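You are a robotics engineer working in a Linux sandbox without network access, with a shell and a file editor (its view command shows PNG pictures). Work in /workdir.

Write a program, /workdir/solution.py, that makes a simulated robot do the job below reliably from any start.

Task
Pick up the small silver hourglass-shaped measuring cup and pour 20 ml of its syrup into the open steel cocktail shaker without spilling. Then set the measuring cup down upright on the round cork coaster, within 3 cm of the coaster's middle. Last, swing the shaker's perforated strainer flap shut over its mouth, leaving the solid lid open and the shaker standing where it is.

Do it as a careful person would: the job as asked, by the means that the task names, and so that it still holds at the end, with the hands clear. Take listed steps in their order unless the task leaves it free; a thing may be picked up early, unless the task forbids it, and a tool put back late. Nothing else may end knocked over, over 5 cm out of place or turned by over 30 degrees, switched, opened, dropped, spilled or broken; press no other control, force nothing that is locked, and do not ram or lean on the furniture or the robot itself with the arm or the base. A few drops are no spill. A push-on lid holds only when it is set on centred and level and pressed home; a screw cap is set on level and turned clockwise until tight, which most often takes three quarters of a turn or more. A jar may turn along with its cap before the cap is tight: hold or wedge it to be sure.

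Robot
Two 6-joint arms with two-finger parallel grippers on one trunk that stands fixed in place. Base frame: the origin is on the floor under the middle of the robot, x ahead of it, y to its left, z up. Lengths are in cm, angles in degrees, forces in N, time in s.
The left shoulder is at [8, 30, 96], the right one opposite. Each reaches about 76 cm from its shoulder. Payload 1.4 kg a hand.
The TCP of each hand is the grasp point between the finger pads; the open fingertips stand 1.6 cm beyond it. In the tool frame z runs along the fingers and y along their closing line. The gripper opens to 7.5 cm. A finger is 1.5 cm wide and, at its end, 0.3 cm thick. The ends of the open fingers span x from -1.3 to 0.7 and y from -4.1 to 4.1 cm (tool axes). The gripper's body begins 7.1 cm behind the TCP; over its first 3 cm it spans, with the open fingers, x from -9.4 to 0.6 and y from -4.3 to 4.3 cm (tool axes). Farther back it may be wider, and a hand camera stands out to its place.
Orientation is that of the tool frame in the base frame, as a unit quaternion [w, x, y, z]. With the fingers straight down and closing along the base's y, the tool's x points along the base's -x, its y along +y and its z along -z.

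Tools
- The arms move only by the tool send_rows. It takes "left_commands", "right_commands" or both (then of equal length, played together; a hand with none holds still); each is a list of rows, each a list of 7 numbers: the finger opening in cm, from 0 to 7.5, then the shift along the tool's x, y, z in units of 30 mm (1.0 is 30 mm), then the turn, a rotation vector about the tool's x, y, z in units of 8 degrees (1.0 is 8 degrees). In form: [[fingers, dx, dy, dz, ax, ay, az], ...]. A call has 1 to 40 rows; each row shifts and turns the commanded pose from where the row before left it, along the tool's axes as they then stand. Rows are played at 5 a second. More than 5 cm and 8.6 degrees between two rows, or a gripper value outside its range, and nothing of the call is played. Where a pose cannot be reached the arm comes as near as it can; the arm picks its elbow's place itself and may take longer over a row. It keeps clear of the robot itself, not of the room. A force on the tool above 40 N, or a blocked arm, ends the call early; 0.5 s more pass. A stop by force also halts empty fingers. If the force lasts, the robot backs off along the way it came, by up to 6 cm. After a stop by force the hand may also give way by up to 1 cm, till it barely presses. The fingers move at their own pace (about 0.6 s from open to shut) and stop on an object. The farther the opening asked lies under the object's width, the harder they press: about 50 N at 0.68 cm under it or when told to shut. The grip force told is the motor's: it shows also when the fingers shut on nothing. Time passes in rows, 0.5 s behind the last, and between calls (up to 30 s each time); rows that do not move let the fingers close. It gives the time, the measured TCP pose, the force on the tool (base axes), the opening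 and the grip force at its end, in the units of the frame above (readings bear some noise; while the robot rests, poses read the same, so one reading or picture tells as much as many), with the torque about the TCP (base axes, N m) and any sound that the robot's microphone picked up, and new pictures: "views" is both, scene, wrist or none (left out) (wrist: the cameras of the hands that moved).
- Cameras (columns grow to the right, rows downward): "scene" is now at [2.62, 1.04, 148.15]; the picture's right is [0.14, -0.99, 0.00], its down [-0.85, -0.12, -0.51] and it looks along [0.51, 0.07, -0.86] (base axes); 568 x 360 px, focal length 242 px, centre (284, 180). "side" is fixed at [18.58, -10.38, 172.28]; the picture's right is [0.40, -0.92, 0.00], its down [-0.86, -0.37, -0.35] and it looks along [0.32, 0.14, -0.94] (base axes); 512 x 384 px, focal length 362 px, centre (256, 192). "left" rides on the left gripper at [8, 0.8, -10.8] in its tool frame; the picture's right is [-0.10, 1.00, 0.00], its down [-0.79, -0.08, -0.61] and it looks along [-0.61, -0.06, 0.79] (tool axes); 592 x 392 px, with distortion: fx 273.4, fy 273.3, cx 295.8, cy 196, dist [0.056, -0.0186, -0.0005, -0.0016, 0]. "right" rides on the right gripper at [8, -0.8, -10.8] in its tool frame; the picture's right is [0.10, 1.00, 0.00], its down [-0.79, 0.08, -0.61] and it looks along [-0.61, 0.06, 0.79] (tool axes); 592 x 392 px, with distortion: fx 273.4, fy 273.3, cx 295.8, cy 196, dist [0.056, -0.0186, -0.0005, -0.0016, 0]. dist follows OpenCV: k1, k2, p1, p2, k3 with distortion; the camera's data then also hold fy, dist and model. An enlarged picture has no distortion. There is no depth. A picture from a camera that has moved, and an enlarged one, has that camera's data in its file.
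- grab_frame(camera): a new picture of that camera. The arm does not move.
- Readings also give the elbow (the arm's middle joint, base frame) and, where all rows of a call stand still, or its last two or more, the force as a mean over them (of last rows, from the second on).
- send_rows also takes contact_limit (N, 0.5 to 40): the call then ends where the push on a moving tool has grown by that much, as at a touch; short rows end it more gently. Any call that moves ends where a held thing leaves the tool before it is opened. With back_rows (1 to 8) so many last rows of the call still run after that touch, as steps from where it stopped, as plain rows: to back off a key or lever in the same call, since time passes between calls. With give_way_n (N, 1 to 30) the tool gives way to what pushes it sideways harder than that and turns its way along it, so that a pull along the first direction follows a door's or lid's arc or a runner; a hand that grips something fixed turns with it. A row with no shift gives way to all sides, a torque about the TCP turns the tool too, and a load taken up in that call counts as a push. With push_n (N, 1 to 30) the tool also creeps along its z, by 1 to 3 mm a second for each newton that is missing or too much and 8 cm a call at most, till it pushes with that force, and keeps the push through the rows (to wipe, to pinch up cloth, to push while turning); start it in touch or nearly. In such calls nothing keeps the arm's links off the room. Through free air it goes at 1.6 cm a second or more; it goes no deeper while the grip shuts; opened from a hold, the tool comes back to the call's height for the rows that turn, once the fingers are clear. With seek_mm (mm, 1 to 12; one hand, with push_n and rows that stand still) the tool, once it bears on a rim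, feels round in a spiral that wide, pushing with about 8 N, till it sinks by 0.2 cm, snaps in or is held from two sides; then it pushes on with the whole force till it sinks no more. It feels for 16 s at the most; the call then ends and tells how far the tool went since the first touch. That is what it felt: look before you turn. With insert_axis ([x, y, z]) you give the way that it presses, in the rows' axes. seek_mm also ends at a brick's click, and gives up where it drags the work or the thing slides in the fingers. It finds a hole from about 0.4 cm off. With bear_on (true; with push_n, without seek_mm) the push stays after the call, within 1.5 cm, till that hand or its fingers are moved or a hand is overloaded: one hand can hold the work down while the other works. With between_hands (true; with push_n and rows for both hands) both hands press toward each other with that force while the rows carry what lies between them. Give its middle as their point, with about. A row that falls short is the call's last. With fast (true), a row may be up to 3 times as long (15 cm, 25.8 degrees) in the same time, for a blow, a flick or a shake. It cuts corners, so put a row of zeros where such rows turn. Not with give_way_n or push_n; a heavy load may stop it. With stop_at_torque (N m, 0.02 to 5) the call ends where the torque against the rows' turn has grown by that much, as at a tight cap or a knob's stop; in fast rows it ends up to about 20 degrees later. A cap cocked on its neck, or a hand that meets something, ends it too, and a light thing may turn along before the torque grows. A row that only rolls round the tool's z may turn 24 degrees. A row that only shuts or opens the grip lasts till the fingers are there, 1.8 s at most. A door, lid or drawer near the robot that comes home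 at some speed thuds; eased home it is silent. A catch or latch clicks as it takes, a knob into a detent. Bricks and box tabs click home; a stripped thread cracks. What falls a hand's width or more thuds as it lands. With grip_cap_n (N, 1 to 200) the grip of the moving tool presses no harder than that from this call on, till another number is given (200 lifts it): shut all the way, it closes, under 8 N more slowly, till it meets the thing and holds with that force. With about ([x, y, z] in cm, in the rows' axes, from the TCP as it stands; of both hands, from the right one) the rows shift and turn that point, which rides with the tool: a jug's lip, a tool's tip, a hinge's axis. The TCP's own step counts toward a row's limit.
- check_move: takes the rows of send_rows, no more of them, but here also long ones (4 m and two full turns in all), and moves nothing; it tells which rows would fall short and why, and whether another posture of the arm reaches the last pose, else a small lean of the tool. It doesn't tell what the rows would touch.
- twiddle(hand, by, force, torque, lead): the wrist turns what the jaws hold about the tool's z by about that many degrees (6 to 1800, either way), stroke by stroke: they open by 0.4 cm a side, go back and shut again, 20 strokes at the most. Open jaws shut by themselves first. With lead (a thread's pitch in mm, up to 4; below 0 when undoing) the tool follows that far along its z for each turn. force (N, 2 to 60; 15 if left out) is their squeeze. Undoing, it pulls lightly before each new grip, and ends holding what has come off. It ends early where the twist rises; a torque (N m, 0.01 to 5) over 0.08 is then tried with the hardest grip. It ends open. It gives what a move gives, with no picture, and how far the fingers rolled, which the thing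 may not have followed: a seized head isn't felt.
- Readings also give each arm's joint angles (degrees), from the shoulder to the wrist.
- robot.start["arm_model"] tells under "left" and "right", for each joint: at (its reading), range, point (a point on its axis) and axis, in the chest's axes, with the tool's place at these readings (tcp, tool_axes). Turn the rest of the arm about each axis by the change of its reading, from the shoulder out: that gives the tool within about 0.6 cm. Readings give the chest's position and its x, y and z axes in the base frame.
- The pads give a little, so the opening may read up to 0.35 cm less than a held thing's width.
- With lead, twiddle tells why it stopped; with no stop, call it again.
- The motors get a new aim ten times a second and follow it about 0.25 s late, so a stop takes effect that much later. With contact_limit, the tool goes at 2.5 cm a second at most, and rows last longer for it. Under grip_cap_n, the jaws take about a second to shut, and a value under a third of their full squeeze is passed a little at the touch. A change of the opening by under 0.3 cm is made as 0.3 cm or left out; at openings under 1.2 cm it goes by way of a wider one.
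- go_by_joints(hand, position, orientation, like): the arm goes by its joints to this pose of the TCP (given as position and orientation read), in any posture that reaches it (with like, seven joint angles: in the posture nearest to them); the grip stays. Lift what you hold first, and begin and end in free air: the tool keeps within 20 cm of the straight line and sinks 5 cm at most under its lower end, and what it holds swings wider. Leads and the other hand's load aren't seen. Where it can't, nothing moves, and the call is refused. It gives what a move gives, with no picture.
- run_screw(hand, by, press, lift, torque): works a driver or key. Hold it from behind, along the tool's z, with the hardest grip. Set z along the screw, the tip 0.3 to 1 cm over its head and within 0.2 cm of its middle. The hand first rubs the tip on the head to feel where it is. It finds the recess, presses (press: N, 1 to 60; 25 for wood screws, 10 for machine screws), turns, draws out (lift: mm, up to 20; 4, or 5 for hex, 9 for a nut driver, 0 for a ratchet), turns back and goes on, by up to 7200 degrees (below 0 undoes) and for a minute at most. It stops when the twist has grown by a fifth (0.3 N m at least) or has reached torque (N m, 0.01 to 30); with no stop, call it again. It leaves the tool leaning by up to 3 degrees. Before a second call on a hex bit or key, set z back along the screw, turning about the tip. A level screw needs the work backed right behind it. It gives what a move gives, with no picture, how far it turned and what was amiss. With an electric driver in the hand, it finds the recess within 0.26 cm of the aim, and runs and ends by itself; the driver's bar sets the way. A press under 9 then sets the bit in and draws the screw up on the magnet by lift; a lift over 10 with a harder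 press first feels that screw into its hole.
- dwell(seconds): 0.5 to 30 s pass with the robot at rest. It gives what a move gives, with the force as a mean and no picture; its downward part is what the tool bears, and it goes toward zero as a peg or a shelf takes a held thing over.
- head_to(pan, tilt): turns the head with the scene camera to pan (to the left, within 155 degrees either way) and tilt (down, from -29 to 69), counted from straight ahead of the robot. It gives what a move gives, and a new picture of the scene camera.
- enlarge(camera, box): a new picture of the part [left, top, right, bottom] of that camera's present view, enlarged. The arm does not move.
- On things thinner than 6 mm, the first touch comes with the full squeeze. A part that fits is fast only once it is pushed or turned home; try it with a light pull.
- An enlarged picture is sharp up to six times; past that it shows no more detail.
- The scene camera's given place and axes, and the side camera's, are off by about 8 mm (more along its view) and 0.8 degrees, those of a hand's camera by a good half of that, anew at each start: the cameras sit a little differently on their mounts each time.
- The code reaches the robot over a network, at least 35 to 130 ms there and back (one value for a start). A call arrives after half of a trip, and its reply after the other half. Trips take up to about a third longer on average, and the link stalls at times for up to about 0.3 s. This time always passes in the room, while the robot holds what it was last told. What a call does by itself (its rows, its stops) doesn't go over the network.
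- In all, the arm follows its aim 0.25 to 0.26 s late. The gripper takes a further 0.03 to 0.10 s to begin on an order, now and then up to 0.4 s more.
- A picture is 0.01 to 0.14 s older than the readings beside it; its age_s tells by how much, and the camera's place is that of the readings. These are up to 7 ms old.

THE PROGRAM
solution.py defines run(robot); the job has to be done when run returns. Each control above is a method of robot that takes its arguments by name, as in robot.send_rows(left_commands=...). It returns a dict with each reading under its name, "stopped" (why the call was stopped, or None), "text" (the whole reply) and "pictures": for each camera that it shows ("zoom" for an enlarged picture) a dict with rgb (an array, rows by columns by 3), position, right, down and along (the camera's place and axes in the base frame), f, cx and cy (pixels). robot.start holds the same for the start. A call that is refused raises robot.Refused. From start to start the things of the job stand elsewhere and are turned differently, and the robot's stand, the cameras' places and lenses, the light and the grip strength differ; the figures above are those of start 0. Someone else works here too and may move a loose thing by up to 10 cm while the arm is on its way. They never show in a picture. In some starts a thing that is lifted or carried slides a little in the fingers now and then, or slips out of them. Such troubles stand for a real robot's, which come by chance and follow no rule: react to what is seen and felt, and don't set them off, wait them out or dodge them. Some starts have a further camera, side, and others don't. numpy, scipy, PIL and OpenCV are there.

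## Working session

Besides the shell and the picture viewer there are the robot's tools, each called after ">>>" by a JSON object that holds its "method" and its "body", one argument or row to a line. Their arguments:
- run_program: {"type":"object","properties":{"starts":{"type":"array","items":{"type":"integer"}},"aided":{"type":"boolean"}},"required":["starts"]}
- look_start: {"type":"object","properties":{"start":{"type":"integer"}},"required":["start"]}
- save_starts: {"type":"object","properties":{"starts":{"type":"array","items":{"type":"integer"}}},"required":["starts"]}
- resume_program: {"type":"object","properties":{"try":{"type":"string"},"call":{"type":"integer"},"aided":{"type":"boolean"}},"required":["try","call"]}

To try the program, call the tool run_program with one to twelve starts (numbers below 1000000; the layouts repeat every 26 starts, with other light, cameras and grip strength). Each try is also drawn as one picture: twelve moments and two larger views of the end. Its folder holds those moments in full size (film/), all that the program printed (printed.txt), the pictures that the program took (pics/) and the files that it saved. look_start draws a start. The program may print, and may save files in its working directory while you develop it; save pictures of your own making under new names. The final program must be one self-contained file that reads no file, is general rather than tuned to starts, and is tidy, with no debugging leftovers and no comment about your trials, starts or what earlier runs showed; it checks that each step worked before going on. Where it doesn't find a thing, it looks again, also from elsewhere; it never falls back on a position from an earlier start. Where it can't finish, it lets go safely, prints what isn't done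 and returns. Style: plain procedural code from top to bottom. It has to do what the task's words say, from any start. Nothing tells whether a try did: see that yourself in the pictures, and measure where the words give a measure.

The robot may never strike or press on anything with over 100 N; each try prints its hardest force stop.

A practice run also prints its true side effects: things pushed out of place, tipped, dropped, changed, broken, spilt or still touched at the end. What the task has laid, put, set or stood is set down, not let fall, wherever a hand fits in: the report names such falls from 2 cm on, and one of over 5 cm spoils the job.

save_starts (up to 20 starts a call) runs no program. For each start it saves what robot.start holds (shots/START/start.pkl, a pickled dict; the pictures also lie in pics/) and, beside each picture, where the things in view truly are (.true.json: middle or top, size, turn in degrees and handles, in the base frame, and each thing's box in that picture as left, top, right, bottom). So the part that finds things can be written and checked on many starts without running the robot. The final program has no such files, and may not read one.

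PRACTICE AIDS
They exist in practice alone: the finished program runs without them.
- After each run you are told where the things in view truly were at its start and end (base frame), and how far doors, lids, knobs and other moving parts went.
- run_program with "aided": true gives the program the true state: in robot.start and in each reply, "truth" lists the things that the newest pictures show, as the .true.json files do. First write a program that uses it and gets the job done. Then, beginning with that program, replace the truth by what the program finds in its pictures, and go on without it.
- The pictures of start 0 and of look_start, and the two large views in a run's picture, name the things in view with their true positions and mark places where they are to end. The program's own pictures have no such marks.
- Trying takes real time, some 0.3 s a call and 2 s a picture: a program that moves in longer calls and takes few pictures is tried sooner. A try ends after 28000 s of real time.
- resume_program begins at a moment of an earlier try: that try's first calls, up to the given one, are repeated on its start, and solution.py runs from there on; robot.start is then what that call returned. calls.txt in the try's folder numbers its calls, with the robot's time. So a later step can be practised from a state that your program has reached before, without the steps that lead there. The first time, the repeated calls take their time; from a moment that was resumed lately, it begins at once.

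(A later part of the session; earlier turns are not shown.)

>>> {"method": "run_program", "body": {
  "starts": [321999,928555,541936,702929,954923,613804,445457,265045,897554,539019,508992,599765]
}}

```text
start 321999: the program ran to its end; ended at 307 s after 250 calls; force stops 0; side effects: none; picture: runs/059_start321999/film.png
truly, at the start (base frame, cm): jigger middle [43.5, 9.8, 76.4], turned -70.0 degrees; left cocktail shaker middle [65.1, 13.5, 79.9], turned -18.0 degrees; coaster middle [66.9, -7.4, 72.3], turned 48.0 degrees; left cocktail shaker strainer middle [69.1, 13.8, 92.5], turned to 102.0 degrees (shut 0.0, open 104.0); shot glass middle [58.2, 22.8, 75.0], turned 45.0 degrees; left cocktail shaker lid middle [61.5, 16.9, 91.9], turned to 102.1 degrees (shut 0.0, open 104.0); glasswasher start button middle [54.4, -26.2, 64.1], slid to -0.0 (shut 0.0, open 0.2); glasswasher program dial middle [35.4, -8.4, 64.7], turned to 0.0 degrees (shut 0.0, open 240.0); glasswasher power button middle [29.0, -0.7, 64.1], slid to -0.0 (shut 0.0, open 0.2)
truly, at the end (base frame, cm): jigger middle [67.4, -7.2, 77.0], turned -70.0 degrees; left cocktail shaker middle [65.2, 13.2, 79.9], turned -20.0 degrees; coaster middle [66.9, -7.4, 72.3], turned 48.0 degrees; left cocktail shaker strainer middle [64.2, 11.5, 87.6], turned to 1.3 degrees (shut 0.0, open 104.0); left cocktail shaker lid middle [61.7, 16.8, 91.8], turned to 103.2 degrees (shut 0.0, open 104.0); shot glass middle [58.2, 22.8, 75.0], turned 45.0 degrees; glasswasher start button middle [54.4, -26.2, 64.1], slid to -0.0 (shut 0.0, open 0.2); glasswasher program dial middle [35.4, -8.4, 64.7], turned to 0.0 degrees (shut 0.0, open 240.0)
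truly, parts that move: left cocktail shaker strainer turns from 0 (shut) to 104 (open) degrees: 102 at the start, -0 to 102.1 on the way, 1.3 at the end; left cocktail shaker lid turns from 0 (shut) to 104 (open) degrees: 102.1 at the start, 102.1 to 103.2 on the way, 103.2 at the end; glasswasher start button slides from 0 (shut) to 2 (open) mm: -0 at the start, -0 to -0 on the way, -0 at the end; glasswasher program dial turns from 0 (shut) to 240 (open) degrees: 0 at the start, 0 to 0 on the way, 0 at the end; glasswasher power button slides from 0 (shut) to 2 (open) mm: -0 at the start, -0 to -0 on the way, -0 at the end; glasswasher door turns from 0 (shut) to 88 (open) degrees: -0 at the start, -0 to -0 on the way, -0 at the end; machine isolator switch turns from 0 (shut) to 90 (open) degrees: 90 at the start, 90 to 90 on the way, 90 at the end
Poured 19.4 ml of 24.9 ml.
Done.

start 928555: the program ran to its end; ended at 306 s after 246 calls; force stops 0; side effects: none; picture: runs/059_start928555/film.png
truly, at the start (base frame, cm): jigger middle [51.7, 15.1, 76.4], turned 53.0 degrees; left cocktail shaker middle [59.2, 4.4, 79.9], turned -168.0 degrees; coaster middle [50.4, -12.4, 72.3], turned 104.0 degrees; left cocktail shaker strainer middle [55.8, 2.1, 92.5], turned to 102.0 degrees (shut 0.0, open 104.0); shot glass middle [62.1, 33.8, 75.0], turned 45.0 degrees; glasswasher start button middle [50.9, -22.6, 64.1], slid to -0.0 (shut 0.0, open 0.2); glasswasher program dial middle [31.9, -4.9, 64.7], turned to 0.0 degrees (shut 0.0, open 240.0); left cocktail shaker lid middle [63.9, 3.2, 91.9], turned to 102.1 degrees (shut 0.0, open 104.0)
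truly, at the end (base frame, cm): jigger middle [51.0, -11.7, 77.0], turned 137.0 degrees; left cocktail shaker middle [59.2, 4.4, 79.9], turned -168.0 degrees; coaster middle [50.5, -12.4, 72.3], turned 104.0 degrees; left cocktail shaker strainer middle [59.2, 6.4, 87.5], turned to -0.0 degrees (shut 0.0, open 104.0); shot glass middle [62.1, 33.8, 75.0], turned 45.0 degrees; glasswasher start button middle [50.9, -22.6, 64.1], slid to -0.0 (shut 0.0, open 0.2); glasswasher program dial middle [31.9, -4.9, 64.7], turned to 0.0 degrees (shut 0.0, open 240.0); glasswasher power button middle [25.4, 2.8, 64.1], slid to -0.0 (shut 0.0, open 0.2)
truly, parts that move: left cocktail shaker strainer turns from 0 (shut) to 104 (open) degrees: 102 at the start, -0 to 102.2 on the way, -0 at the end; glasswasher start button slides from 0 (shut) to 2 (open) mm: -0 at the start, -0 to -0 on the way, -0 at the end; glasswasher program dial turns from 0 (shut) to 240 (open) degrees: 0 at the start, 0 to 0 on the way, 0 at the end; left cocktail shaker lid turns from 0 (shut) to 104 (open) degrees: 102.1 at the start, 102.1 to 103.4 on the way, 103.4 at the end; glasswasher door turns from 0 (shut) to 88 (open) degrees: -0 at the start, -0 to -0 on the way, -0 at the end; machine isolator switch turns from 0 (shut) to 90 (open) degrees: 90 at the start, 90 to 90 on the way, 90 at the end; glasswasher power button slides from 0 (shut) to 2 (open) mm: -0 at the start, -0 to -0 on the way, -0 at the end
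Poured 19.0 ml of 25.3 ml.
Done.

start 541936: the program ran to its end; ended at 326 s after 254 calls; force stops 0; side effects: none; picture: runs/059_start541936/film.png
truly, at the start (base frame, cm): jigger middle [27.9, 3.5, 76.4], turned 124.0 degrees; left cocktail shaker middle [46.5, -4.7, 79.9], turned -112.0 degrees; coaster middle [57.4, -17.0, 72.3], turned -79.0 degrees; left cocktail shaker strainer middle [46.5, -8.7, 92.5], turned to 102.0 degrees (shut 0.0, open 104.0); shot glass middle [47.5, 19.2, 75.0], turned 45.0 degrees; glasswasher start button middle [47.4, -26.2, 64.1], slid to -0.0 (shut 0.0, open 0.2); left cocktail shaker lid middle [50.1, -1.3, 91.9], turned to 102.1 degrees (shut 0.0, open 104.0); glasswasher program dial middle [28.3, -8.4, 64.7], turned to 0.0 degrees (shut 0.0, open 240.0)
truly, at the end (base frame, cm): jigger middle [58.2, -16.6, 77.0], turned 134.0 degrees; left cocktail shaker middle [46.5, -4.7, 79.9], turned -112.0 degrees; coaster middle [57.4, -17.0, 72.3], turned -79.0 degrees; left cocktail shaker strainer middle [44.8, -3.6, 87.5], turned to -0.0 degrees (shut 0.0, open 104.0); shot glass middle [47.5, 19.2, 75.0], turned 45.0 degrees; glasswasher start button middle [47.4, -26.2, 64.1], slid to -0.0 (shut 0.0, open 0.2); left cocktail shaker lid middle [50.1, -1.3, 91.8], turned to 102.9 degrees (shut 0.0, open 104.0); glasswasher program dial middle [28.3, -8.4, 64.7], turned to 0.0 degrees (shut 0.0, open 240.0)
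truly, parts that move: left cocktail shaker strainer turns from 0 (shut) to 104 (open) degrees: 102 at the start, -0 to 102.1 on the way, -0 at the end; glasswasher start button slides from 0 (shut) to 2 (open) mm: -0 at the start, -0 to -0 on the way, -0 at the end; left cocktail shaker lid turns from 0 (shut) to 104 (open) degrees: 102.1 at the start, 102.1 to 102.9 on the way, 102.9 at the end; glasswasher program dial turns from 0 (shut) to 240 (open) degrees: 0 at the start, 0 to 0 on the way, 0 at the end; glasswasher power button slides from 0 (shut) to 2 (open) mm: -0 at the start, -0 to -0 on the way, -0 at the end; glasswasher door turns from 0 (shut) to 88 (open) degrees: -0 at the start, -0 to -0 on the way, -0 at the end; machine isolator switch turns from 0 (shut) to 90 (open) degrees: 90 at the start, 90 to 90 on the way, 90 at the end
Poured 19.4 ml of 24.1 ml.
Done.

start 702929: the program ran to its end; ended at 268 s after 211 calls; force stops 0; side effects: none; picture: runs/059_start702929/film.png
truly, at the start (base frame, cm): jigger middle [38.1, 12.4, 76.4], turned -77.0 degrees; left cocktail shaker middle [55.5, 14.3, 79.9], turned 65.0 degrees; coaster middle [58.5, -16.2, 72.3], turned 152.0 degrees; left cocktail shaker strainer middle [55.7, 18.3, 92.5], turned to 102.0 degrees (shut 0.0, open 104.0); left cocktail shaker lid middle [51.7, 11.1, 91.9], turned to 102.1 degrees (shut 0.0, open 104.0); shot glass middle [60.4, 24.9, 75.0], turned 45.0 degrees; glasswasher start button middle [50.9, -22.6, 64.1], slid to -0.0 (shut 0.0, open 0.2); glasswasher program dial middle [31.9, -4.9, 64.7], turned to 0.0 degrees (shut 0.0, open 240.0)
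truly, at the end (base frame, cm): jigger middle [59.0, -16.0, 77.0], turned 16.0 degrees; left cocktail shaker middle [55.5, 14.3, 79.9], turned 65.0 degrees; coaster middle [58.5, -16.2, 72.3], turned 152.0 degrees; left cocktail shaker strainer middle [57.1, 13.1, 87.5], turned to -0.0 degrees (shut 0.0, open 104.0); left cocktail shaker lid middle [51.7, 11.1, 91.8], turned to 102.8 degrees (shut 0.0, open 104.0); shot glass middle [60.4, 24.9, 75.0], turned 45.0 degrees; glasswasher start button middle [50.9, -22.6, 64.1], slid to -0.0 (shut 0.0, open 0.2); glasswasher program dial middle [31.9, -4.9, 64.7], turned to 0.0 degrees (shut 0.0, open 240.0)
truly, parts that move: left cocktail shaker strainer turns from 0 (shut) to 104 (open) degrees: 102 at the start, -0 to 102.1 on the way, -0 at the end; left cocktail shaker lid turns from 0 (shut) to 104 (open) degrees: 102.1 at the start, 102.1 to 102.8 on the way, 102.8 at the end; glasswasher start button slides from 0 (shut) to 2 (open) mm: -0 at the start, -0 to -0 on the way, -0 at the end; glasswasher program dial turns from 0 (shut) to 240 (open) degrees: 0 at the start, 0 to 0 on the way, 0 at the end; glasswasher door turns from 0 (shut) to 88 (open) degrees: -0 at the start, -0 to -0 on the way, -0 at the end; machine isolator switch turns from 0 (shut) to 90 (open) degrees: 90 at the start, 90 to 90 on the way, 90 at the end; glasswasher power button slides from 0 (shut) to 2 (open) mm: -0 at the start, -0 to -0 on the way, -0 at the end
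Poured 20.4 ml of 25.1 ml.
Done.

start 954923: the program ran to its end; ended at 288 s after 847 calls; force stops 0; side effects: none; picture: runs/059_start954923/film.png
truly, at the start (base frame, cm): jigger middle [32.4, 2.0, 76.4], turned -40.0 degrees; left cocktail shaker middle [46.6, 4.2, 79.9], turned -17.0 degrees; coaster middle [54.3, -23.1, 72.3], turned -46.0 degrees; left cocktail shaker strainer middle [50.6, 4.6, 92.5], turned to 102.0 degrees (shut 0.0, open 104.0); shot glass middle [54.1, 18.7, 75.0], turned 45.0 degrees; left cocktail shaker lid middle [43.0, 7.6, 91.9], turned to 102.1 degrees (shut 0.0, open 104.0); glasswasher start button middle [50.9, -29.7, 64.1], slid to -0.0 (shut 0.0, open 0.2); glasswasher program dial middle [31.9, -12.0, 64.7], turned to 0.0 degrees (shut 0.0, open 240.0)
truly, at the end (base frame, cm): jigger middle [32.4, 2.0, 76.4], turned -40.0 degrees; left cocktail shaker middle [46.6, 4.2, 79.9], turned -17.0 degrees; coaster middle [54.3, -23.1, 72.3], turned -46.0 degrees; left cocktail shaker strainer middle [50.6, 4.6, 92.5], turned to 102.0 degrees (shut 0.0, open 104.0); left cocktail shaker lid middle [43.0, 7.6, 91.9], turned to 102.1 degrees (shut 0.0, open 104.0); shot glass middle [54.1, 18.7, 75.0], turned 45.0 degrees; glasswasher start button middle [50.9, -29.7, 64.1], slid to -0.0 (shut 0.0, open 0.2); glasswasher program dial middle [31.9, -12.0, 64.7], turned to 0.0 degrees (shut 0.0, open 240.0); glasswasher power button middle [25.4, -4.3, 64.1], slid to -0.0 (shut 0.0, open 0.2)
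truly, parts that move: left cocktail shaker strainer turns from 0 (shut) to 104 (open) degrees: 102 at the start, 102 to 102 on the way, 102 at the end; left cocktail shaker lid turns from 0 (shut) to 104 (open) degrees: 102.1 at the start, 102.1 to 102.1 on the way, 102.1 at the end; glasswasher start button slides from 0 (shut) to 2 (open) mm: -0 at the start, -0 to -0 on the way, -0 at the end; glasswasher program dial turns from 0 (shut) to 240 (open) degrees: 0 at the start, 0 to 0 on the way, 0 at the end; glasswasher power button slides from 0 (shut) to 2 (open) mm: -0 at the start, -0 to -0 on the way, -0 at the end
Trouble: can't find the shaker
Trouble: can't find the coaster or the shaker
Trouble: can't find the shaker
Trouble: can't find the shaker
Trouble: can't find the shaker
Trouble: can't find the shaker
Trouble: can't find the shaker
Trouble: can't find the shaker
Trouble: can't find the shaker
Trouble: can't find the shaker
Trouble: can't find the shaker
Trouble: can't find the shaker
Trouble: can't find the shaker
Trouble: can't find the shaker
Trouble: can't find the shaker
Trouble: can't find the coaster or the shaker
Trouble: can't find the coaster or the shaker
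Trouble: can't find the shaker
Trouble: can't find the coaster or the shaker
Trouble: can't find the shaker
Trouble: can't find the shaker
Trouble: can't find the shaker
Not done or not confirmed: pouring 20 ml, setting the cup on the coaster, shutting the strainer, seeing that the cup is still on the coaster

start 613804: the program ran to its end; ended at 340 s after 290 calls; force stops 0; side effects: none; picture: runs/059_start613804/film.png
truly, at the start (base frame, cm): jigger middle [40.2, 6.9, 76.4], turned 119.0 degrees; left cocktail shaker middle [52.0, 0.0, 79.9], turned -20.0 degrees; coaster middle [54.1, -15.5, 72.3], turned -34.0 degrees; left cocktail shaker strainer middle [56.0, 0.1, 92.5], turned to 102.0 degrees (shut 0.0, open 104.0); shot glass middle [51.0, 27.2, 75.0], turned 45.0 degrees; glasswasher start button middle [47.4, -26.2, 64.1], slid to -0.0 (shut 0.0, open 0.2); left cocktail shaker lid middle [48.5, 3.6, 91.9], turned to 102.1 degrees (shut 0.0, open 104.0); glasswasher program dial middle [28.3, -8.4, 64.7], turned to 0.0 degrees (shut 0.0, open 240.0)
truly, at the end (base frame, cm): jigger middle [54.7, -15.3, 77.0], turned 115.0 degrees; left cocktail shaker middle [51.6, 0.1, 79.9], turned -24.0 degrees; coaster middle [54.1, -15.5, 72.3], turned -34.0 degrees; left cocktail shaker strainer middle [50.4, -1.5, 87.5], turned to -0.0 degrees (shut 0.0, open 104.0); shot glass middle [51.0, 27.2, 75.0], turned 45.0 degrees; left cocktail shaker lid middle [48.4, 4.0, 91.8], turned to 103.5 degrees (shut 0.0, open 104.0); glasswasher start button middle [47.4, -26.2, 64.1], slid to -0.0 (shut 0.0, open 0.2); glasswasher program dial middle [28.3, -8.4, 64.7], turned to 0.0 degrees (shut 0.0, open 240.0)
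truly, parts that move: left cocktail shaker strainer turns from 0 (shut) to 104 (open) degrees: 102 at the start, -0 to 102.1 on the way, -0 at the end; glasswasher start button slides from 0 (shut) to 2 (open) mm: -0 at the start, -0 to -0 on the way, -0 at the end; left cocktail shaker lid turns from 0 (shut) to 104 (open) degrees: 102.1 at the start, 102.1 to 103.5 on the way, 103.5 at the end; glasswasher program dial turns from 0 (shut) to 240 (open) degrees: 0 at the start, 0 to 0 on the way, 0 at the end; glasswasher door turns from 0 (shut) to 88 (open) degrees: -0 at the start, -0 to -0 on the way, -0 at the end; machine isolator switch turns from 0 (shut) to 90 (open) degrees: 90 at the start, 90 to 90 on the way, 90 at the end
Poured 19.4 ml of 25.1 ml.
Done.

start 445457: the program ran to its end; ended at 279 s after 231 calls; force stops 0; side effects: none; picture: runs/059_start445457/film.png
truly, at the start (base frame, cm): jigger middle [49.3, 24.4, 76.4], turned 117.0 degrees; left cocktail shaker middle [57.4, 13.5, 79.9], turned -175.0 degrees; coaster middle [63.4, -7.2, 72.3], turned -94.0 degrees; left cocktail shaker strainer middle [53.8, 11.7, 92.5], turned to 102.0 degrees (shut 0.0, open 104.0); shot glass middle [60.2, 31.9, 75.0], turned 45.0 degrees; glasswasher start button middle [47.4, -26.2, 64.1], slid to -0.0 (shut 0.0, open 0.2); left cocktail shaker lid middle [62.0, 11.8, 91.9], turned to 102.1 degrees (shut 0.0, open 104.0); glasswasher program dial middle [28.3, -8.4, 64.7], turned to 0.0 degrees (shut 0.0, open 240.0)
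truly, at the end (base frame, cm): jigger middle [64.1, -6.7, 77.0], turned 128.0 degrees; left cocktail shaker middle [57.4, 13.5, 79.9], turned -175.0 degrees; coaster middle [63.4, -7.2, 72.3], turned -94.0 degrees; left cocktail shaker strainer middle [57.7, 15.5, 87.5], turned to -0.0 degrees (shut 0.0, open 104.0); shot glass middle [60.2, 31.9, 75.0], turned 45.0 degrees; glasswasher start button middle [47.4, -26.2, 64.1], slid to -0.0 (shut 0.0, open 0.2); left cocktail shaker lid middle [62.1, 11.8, 91.9], turned to 102.8 degrees (shut 0.0, open 104.0); glasswasher program dial middle [28.3, -8.4, 64.7], turned to 0.0 degrees (shut 0.0, open 240.0)
truly, parts that move: left cocktail shaker strainer turns from 0 (shut) to 104 (open) degrees: 102 at the start, -0 to 102.1 on the way, -0 at the end; glasswasher start button slides from 0 (shut) to 2 (open) mm: -0 at the start, -0 to -0 on the way, -0 at the end; left cocktail shaker lid turns from 0 (shut) to 104 (open) degrees: 102.1 at the start, 102.1 to 102.8 on the way, 102.8 at the end; glasswasher program dial turns from 0 (shut) to 240 (open) degrees: 0 at the start, 0 to 0 on the way, 0 at the end; machine isolator switch turns from 0 (shut) to 90 (open) degrees: 90 at the start, 90 to 90 on the way, 90 at the end; glasswasher door turns from 0 (shut) to 88 (open) degrees: -0 at the start, -0 to -0 on the way, -0 at the end
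Poured 20.5 ml of 25.2 ml.
Done.

start 265045: the program ran to its end; ended at 303 s after 228 calls; force stops 0; side effects: none; picture: runs/059_start265045/film.png
truly, at the start (base frame, cm): jigger middle [35.4, 13.3, 76.4], turned 33.0 degrees; left cocktail shaker middle [73.3, 1.4, 79.9], turned -121.0 degrees; coaster middle [51.7, -6.6, 72.3], turned 110.0 degrees; left cocktail shaker strainer middle [72.7, -2.6, 92.5], turned to 102.0 degrees (shut 0.0, open 104.0); shot glass middle [55.9, 22.3, 75.0], turned 45.0 degrees; glasswasher start button middle [47.4, -26.2, 64.1], slid to -0.0 (shut 0.0, open 0.2); glasswasher program dial middle [28.3, -8.4, 64.7], turned to 0.0 degrees (shut 0.0, open 240.0)
truly, at the end (base frame, cm): jigger middle [52.3, -6.1, 77.0], turned 54.0 degrees; left cocktail shaker middle [73.3, 1.4, 79.9], turned -121.0 degrees; coaster middle [51.7, -6.6, 72.3], turned 110.0 degrees; left cocktail shaker strainer middle [71.8, 2.7, 87.5], turned to -0.0 degrees (shut 0.0, open 104.0); shot glass middle [55.9, 22.3, 75.0], turned 45.0 degrees; glasswasher start button middle [47.4, -26.2, 64.1], slid to -0.0 (shut 0.0, open 0.2); glasswasher program dial middle [28.3, -8.4, 64.7], turned to 0.0 degrees (shut 0.0, open 240.0)
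truly, parts that move: left cocktail shaker strainer turns from 0 (shut) to 104 (open) degrees: 102 at the start, -0 to 102.1 on the way, -0 at the end; glasswasher start button slides from 0 (shut) to 2 (open) mm: -0 at the start, -0 to -0 on the way, -0 at the end; glasswasher program dial turns from 0 (shut) to 240 (open) degrees: 0 at the start, 0 to 0 on the way, 0 at the end; glasswasher door turns from 0 (shut) to 88 (open) degrees: -0 at the start, -0 to -0 on the way, -0 at the end; left cocktail shaker lid turns from 0 (shut) to 104 (open) degrees: 102.1 at the start, 102.1 to 103.2 on the way, 103.2 at the end; machine isolator switch turns from 0 (shut) to 90 (open) degrees: 90 at the start, 90 to 90 on the way, 90 at the end
Poured 20.8 ml of 24.9 ml.
Done.

start 897554: the program ran to its end; ended at 297 s after 246 calls; force stops 0; side effects: none; picture: runs/059_start897554/film.png
truly, at the start (base frame, cm): jigger middle [35.1, 5.2, 76.4], turned -62.0 degrees; left cocktail shaker middle [70.6, 6.9, 79.9], turned 1.0 degrees; coaster middle [56.3, -13.7, 72.3], turned 112.0 degrees; left cocktail shaker strainer middle [74.3, 8.5, 92.5], turned to 102.0 degrees (shut 0.0, open 104.0); glasswasher start button middle [50.9, -29.7, 64.1], slid to -0.0 (shut 0.0, open 0.2); shot glass middle [64.6, 29.3, 75.0], turned 45.0 degrees; glasswasher program dial middle [31.9, -12.0, 64.7], turned to 0.0 degrees (shut 0.0, open 240.0); left cocktail shaker lid middle [66.1, 8.9, 91.9], turned to 102.1 degrees (shut 0.0, open 104.0); glasswasher power button middle [25.4, -4.3, 64.1], slid to -0.0 (shut 0.0, open 0.2)
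truly, at the end (base frame, cm): jigger middle [56.9, -14.6, 77.0], turned -40.0 degrees; left cocktail shaker middle [70.8, 6.9, 79.9], turned -3.0 degrees; coaster middle [56.3, -13.7, 72.3], turned 112.0 degrees; left cocktail shaker strainer middle [70.3, 5.0, 87.5], turned to 0.1 degrees (shut 0.0, open 104.0); glasswasher program dial middle [31.9, -12.0, 64.7], turned to 0.0 degrees (shut 0.0, open 240.0); glasswasher start button middle [50.9, -29.7, 64.1], slid to -0.0 (shut 0.0, open 0.2); shot glass middle [64.6, 29.3, 75.0], turned 45.0 degrees; glasswasher power button middle [25.4, -4.3, 64.1], slid to -0.0 (shut 0.0, open 0.2); left cocktail shaker lid middle [66.4, 9.3, 91.8], turned to 104.0 degrees (shut 0.0, open 104.0)
truly, parts that move: left cocktail shaker strainer turns from 0 (shut) to 104 (open) degrees: 102 at the start, 0.1 to 102.1 on the way, 0.1 at the end; glasswasher start button slides from 0 (shut) to 2 (open) mm: -0 at the start, -0 to -0 on the way, -0 at the end; glasswasher program dial turns from 0 (shut) to 240 (open) degrees: 0 at the start, 0 to 0 on the way, 0 at the end; left cocktail shaker lid turns from 0 (shut) to 104 (open) degrees: 102.1 at the start, 102.1 to 104 on the way, 104 at the end; glasswasher power button slides from 0 (shut) to 2 (open) mm: -0 at the start, -0 to -0 on the way, -0 at the end; glasswasher door turns from 0 (shut) to 88 (open) degrees: -0 at the start, -0 to -0 on the way, -0 at the end; machine isolator switch turns from 0 (shut) to 90 (open) degrees: 90 at the start, 90 to 90 on the way, 90 at the end
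Poured 20.6 ml of 24.7 ml.
Done.

start 539019: the program ran to its end; ended at 340 s after 271 calls; force stops 0; side effects: none; picture: runs/059_start539019/film.png
truly, at the start (base frame, cm): jigger middle [41.2, 11.0, 76.4], turned -128.0 degrees; left cocktail shaker middle [69.0, 3.0, 79.9], turned 19.0 degrees; coaster middle [42.1, -2.1, 72.3], turned 147.0 degrees; left cocktail shaker strainer middle [72.0, 5.7, 92.5], turned to 102.0 degrees (shut 0.0, open 104.0); shot glass middle [53.7, 25.4, 75.0], turned 45.0 degrees; glasswasher start button middle [50.9, -22.6, 64.1], slid to -0.0 (shut 0.0, open 0.2); glasswasher program dial middle [31.9, -4.9, 64.7], turned to 0.0 degrees (shut 0.0, open 240.0); left cocktail shaker lid middle [64.1, 3.5, 91.9], turned to 102.1 degrees (shut 0.0, open 104.0)
truly, at the end (base frame, cm): jigger middle [42.8, -1.3, 77.0], turned -126.0 degrees; left cocktail shaker middle [68.8, 2.9, 79.9], turned 17.0 degrees; coaster middle [42.2, -2.1, 72.3], turned 147.0 degrees; left cocktail shaker strainer middle [69.0, 0.9, 87.5], turned to -0.0 degrees (shut 0.0, open 104.0); shot glass middle [53.7, 25.4, 75.0], turned 45.0 degrees; glasswasher start button middle [50.9, -22.6, 64.1], slid to -0.0 (shut 0.0, open 0.2); glasswasher program dial middle [31.9, -4.9, 64.7], turned to 0.0 degrees (shut 0.0, open 240.0)
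truly, parts that move: left cocktail shaker strainer turns from 0 (shut) to 104 (open) degrees: 102 at the start, -0 to 102.1 on the way, -0 at the end; glasswasher start button slides from 0 (shut) to 2 (open) mm: -0 at the start, -0 to -0 on the way, -0 at the end; glasswasher program dial turns from 0 (shut) to 240 (open) degrees: 0 at the start, 0 to 0 on the way, 0 at the end; left cocktail shaker lid turns from 0 (shut) to 104 (open) degrees: 102.1 at the start, 102.1 to 104 on the way, 104 at the end; glasswasher door turns from 0 (shut) to 88 (open) degrees: -0 at the start, -0 to -0 on the way, -0 at the end; glasswasher power button slides from 0 (shut) to 2 (open) mm: -0 at the start, -0 to -0 on the way, -0 at the end; machine isolator switch turns from 0 (shut) to 90 (open) degrees: 90 at the start, 90 to 90 on the way, 90 at the end
Poured 20.0 ml of 24.9 ml.
Done.

start 508992: the program ran to its end; ended at 362 s after 306 calls; force stops 0; side effects: none; picture: runs/059_start508992/film.png
truly, at the start (base frame, cm): jigger middle [37.1, 3.9, 76.4], turned 82.0 degrees; left cocktail shaker middle [75.1, 13.4, 79.9], turned -2.0 degrees; coaster middle [64.1, 3.7, 72.3], turned 26.0 degrees; left cocktail shaker strainer middle [78.8, 14.8, 92.5], turned to 102.0 degrees (shut 0.0, open 104.0); shot glass middle [58.8, 30.5, 75.0], turned 45.0 degrees; glasswasher start button middle [50.9, -22.6, 64.1], slid to -0.0 (shut 0.0, open 0.2); left cocktail shaker lid middle [70.7, 15.7, 91.9], turned to 102.1 degrees (shut 0.0, open 104.0); glasswasher program dial middle [31.9, -4.9, 64.7], turned to 0.0 degrees (shut 0.0, open 240.0)
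truly, at the end (base frame, cm): jigger middle [64.8, 3.2, 77.0], turned 79.0 degrees; left cocktail shaker middle [74.9, 13.3, 79.9], turned -5.0 degrees; coaster middle [64.1, 3.7, 72.3], turned 26.0 degrees; left cocktail shaker strainer middle [74.3, 11.4, 87.5], turned to -0.0 degrees (shut 0.0, open 104.0); shot glass middle [58.8, 30.5, 75.0], turned 45.0 degrees; glasswasher start button middle [50.9, -22.6, 64.1], slid to -0.0 (shut 0.0, open 0.2)
truly, parts that move: left cocktail shaker strainer turns from 0 (shut) to 104 (open) degrees: 102 at the start, -0 to 102.1 on the way, -0 at the end; glasswasher start button slides from 0 (shut) to 2 (open) mm: -0 at the start, -0 to -0 on the way, -0 at the end; left cocktail shaker lid turns from 0 (shut) to 104 (open) degrees: 102.1 at the start, 102.1 to 104 on the way, 104 at the end; glasswasher program dial turns from 0 (shut) to 240 (open) degrees: 0 at the start, 0 to 0 on the way, 0 at the end; glasswasher door turns from 0 (shut) to 88 (open) degrees: -0 at the start, -0 to -0 on the way, -0 at the end; glasswasher power button slides from 0 (shut) to 2 (open) mm: -0 at the start, -0 to -0 on the way, -0 at the end; machine isolator switch turns from 0 (shut) to 90 (open) degrees: 90 at the start, 90 to 90 on the way, 90 at the end
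Poured 21.2 ml of 24.9 ml.
Done.

start 599765: the program ran to its end; ended at 336 s after 291 calls; force stops 0; side effects: none; picture: runs/059_start599765/film.png
truly, at the start (base frame, cm): jigger middle [46.0, 1.3, 76.4], turned -148.0 degrees; left cocktail shaker middle [72.8, 9.4, 79.9], turned -21.0 degrees; coaster middle [52.9, -11.2, 72.3], turned 61.0 degrees; left cocktail shaker strainer middle [76.8, 9.5, 92.5], turned to 102.0 degrees (shut 0.0, open 104.0); glasswasher start button middle [47.4, -26.2, 64.1], slid to -0.0 (shut 0.0, open 0.2); shot glass middle [61.3, 16.9, 75.0], turned 45.0 degrees; glasswasher program dial middle [28.3, -8.4, 64.7], turned to 0.0 degrees (shut 0.0, open 240.0); left cocktail shaker lid middle [69.5, 13.0, 91.9], turned to 102.1 degrees (shut 0.0, open 104.0)
truly, at the end (base frame, cm): jigger middle [53.9, -10.5, 77.0], turned -150.0 degrees; left cocktail shaker middle [72.9, 9.4, 79.9], turned -21.0 degrees; coaster middle [52.9, -11.2, 72.3], turned 61.0 degrees; left cocktail shaker strainer middle [71.8, 7.8, 87.5], turned to -0.0 degrees (shut 0.0, open 104.0); glasswasher start button middle [47.4, -26.2, 64.1], slid to -0.0 (shut 0.0, open 0.2); glasswasher program dial middle [28.3, -8.4, 64.7], turned to 0.0 degrees (shut 0.0, open 240.0); shot glass middle [61.3, 16.9, 75.0], turned 45.0 degrees
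truly, parts that move: left cocktail shaker strainer turns from 0 (shut) to 104 (open) degrees: 102 at the start, -0 to 102.2 on the way, -0 at the end; glasswasher start button slides from 0 (shut) to 2 (open) mm: -0 at the start, -0 to -0 on the way, -0 at the end; glasswasher program dial turns from 0 (shut) to 240 (open) degrees: 0 at the start, 0 to 0 on the way, 0 at the end; left cocktail shaker lid turns from 0 (shut) to 104 (open) degrees: 102.1 at the start, 102.1 to 104 on the way, 104 at the end; glasswasher door turns from 0 (shut) to 88 (open) degrees: -0 at the start, -0 to -0 on the way, -0 at the end; machine isolator switch turns from 0 (shut) to 90 (open) degrees: 90 at the start, 90 to 90 on the way, 90 at the end
Poured 20.7 ml of 25.2 ml.
Done.
```

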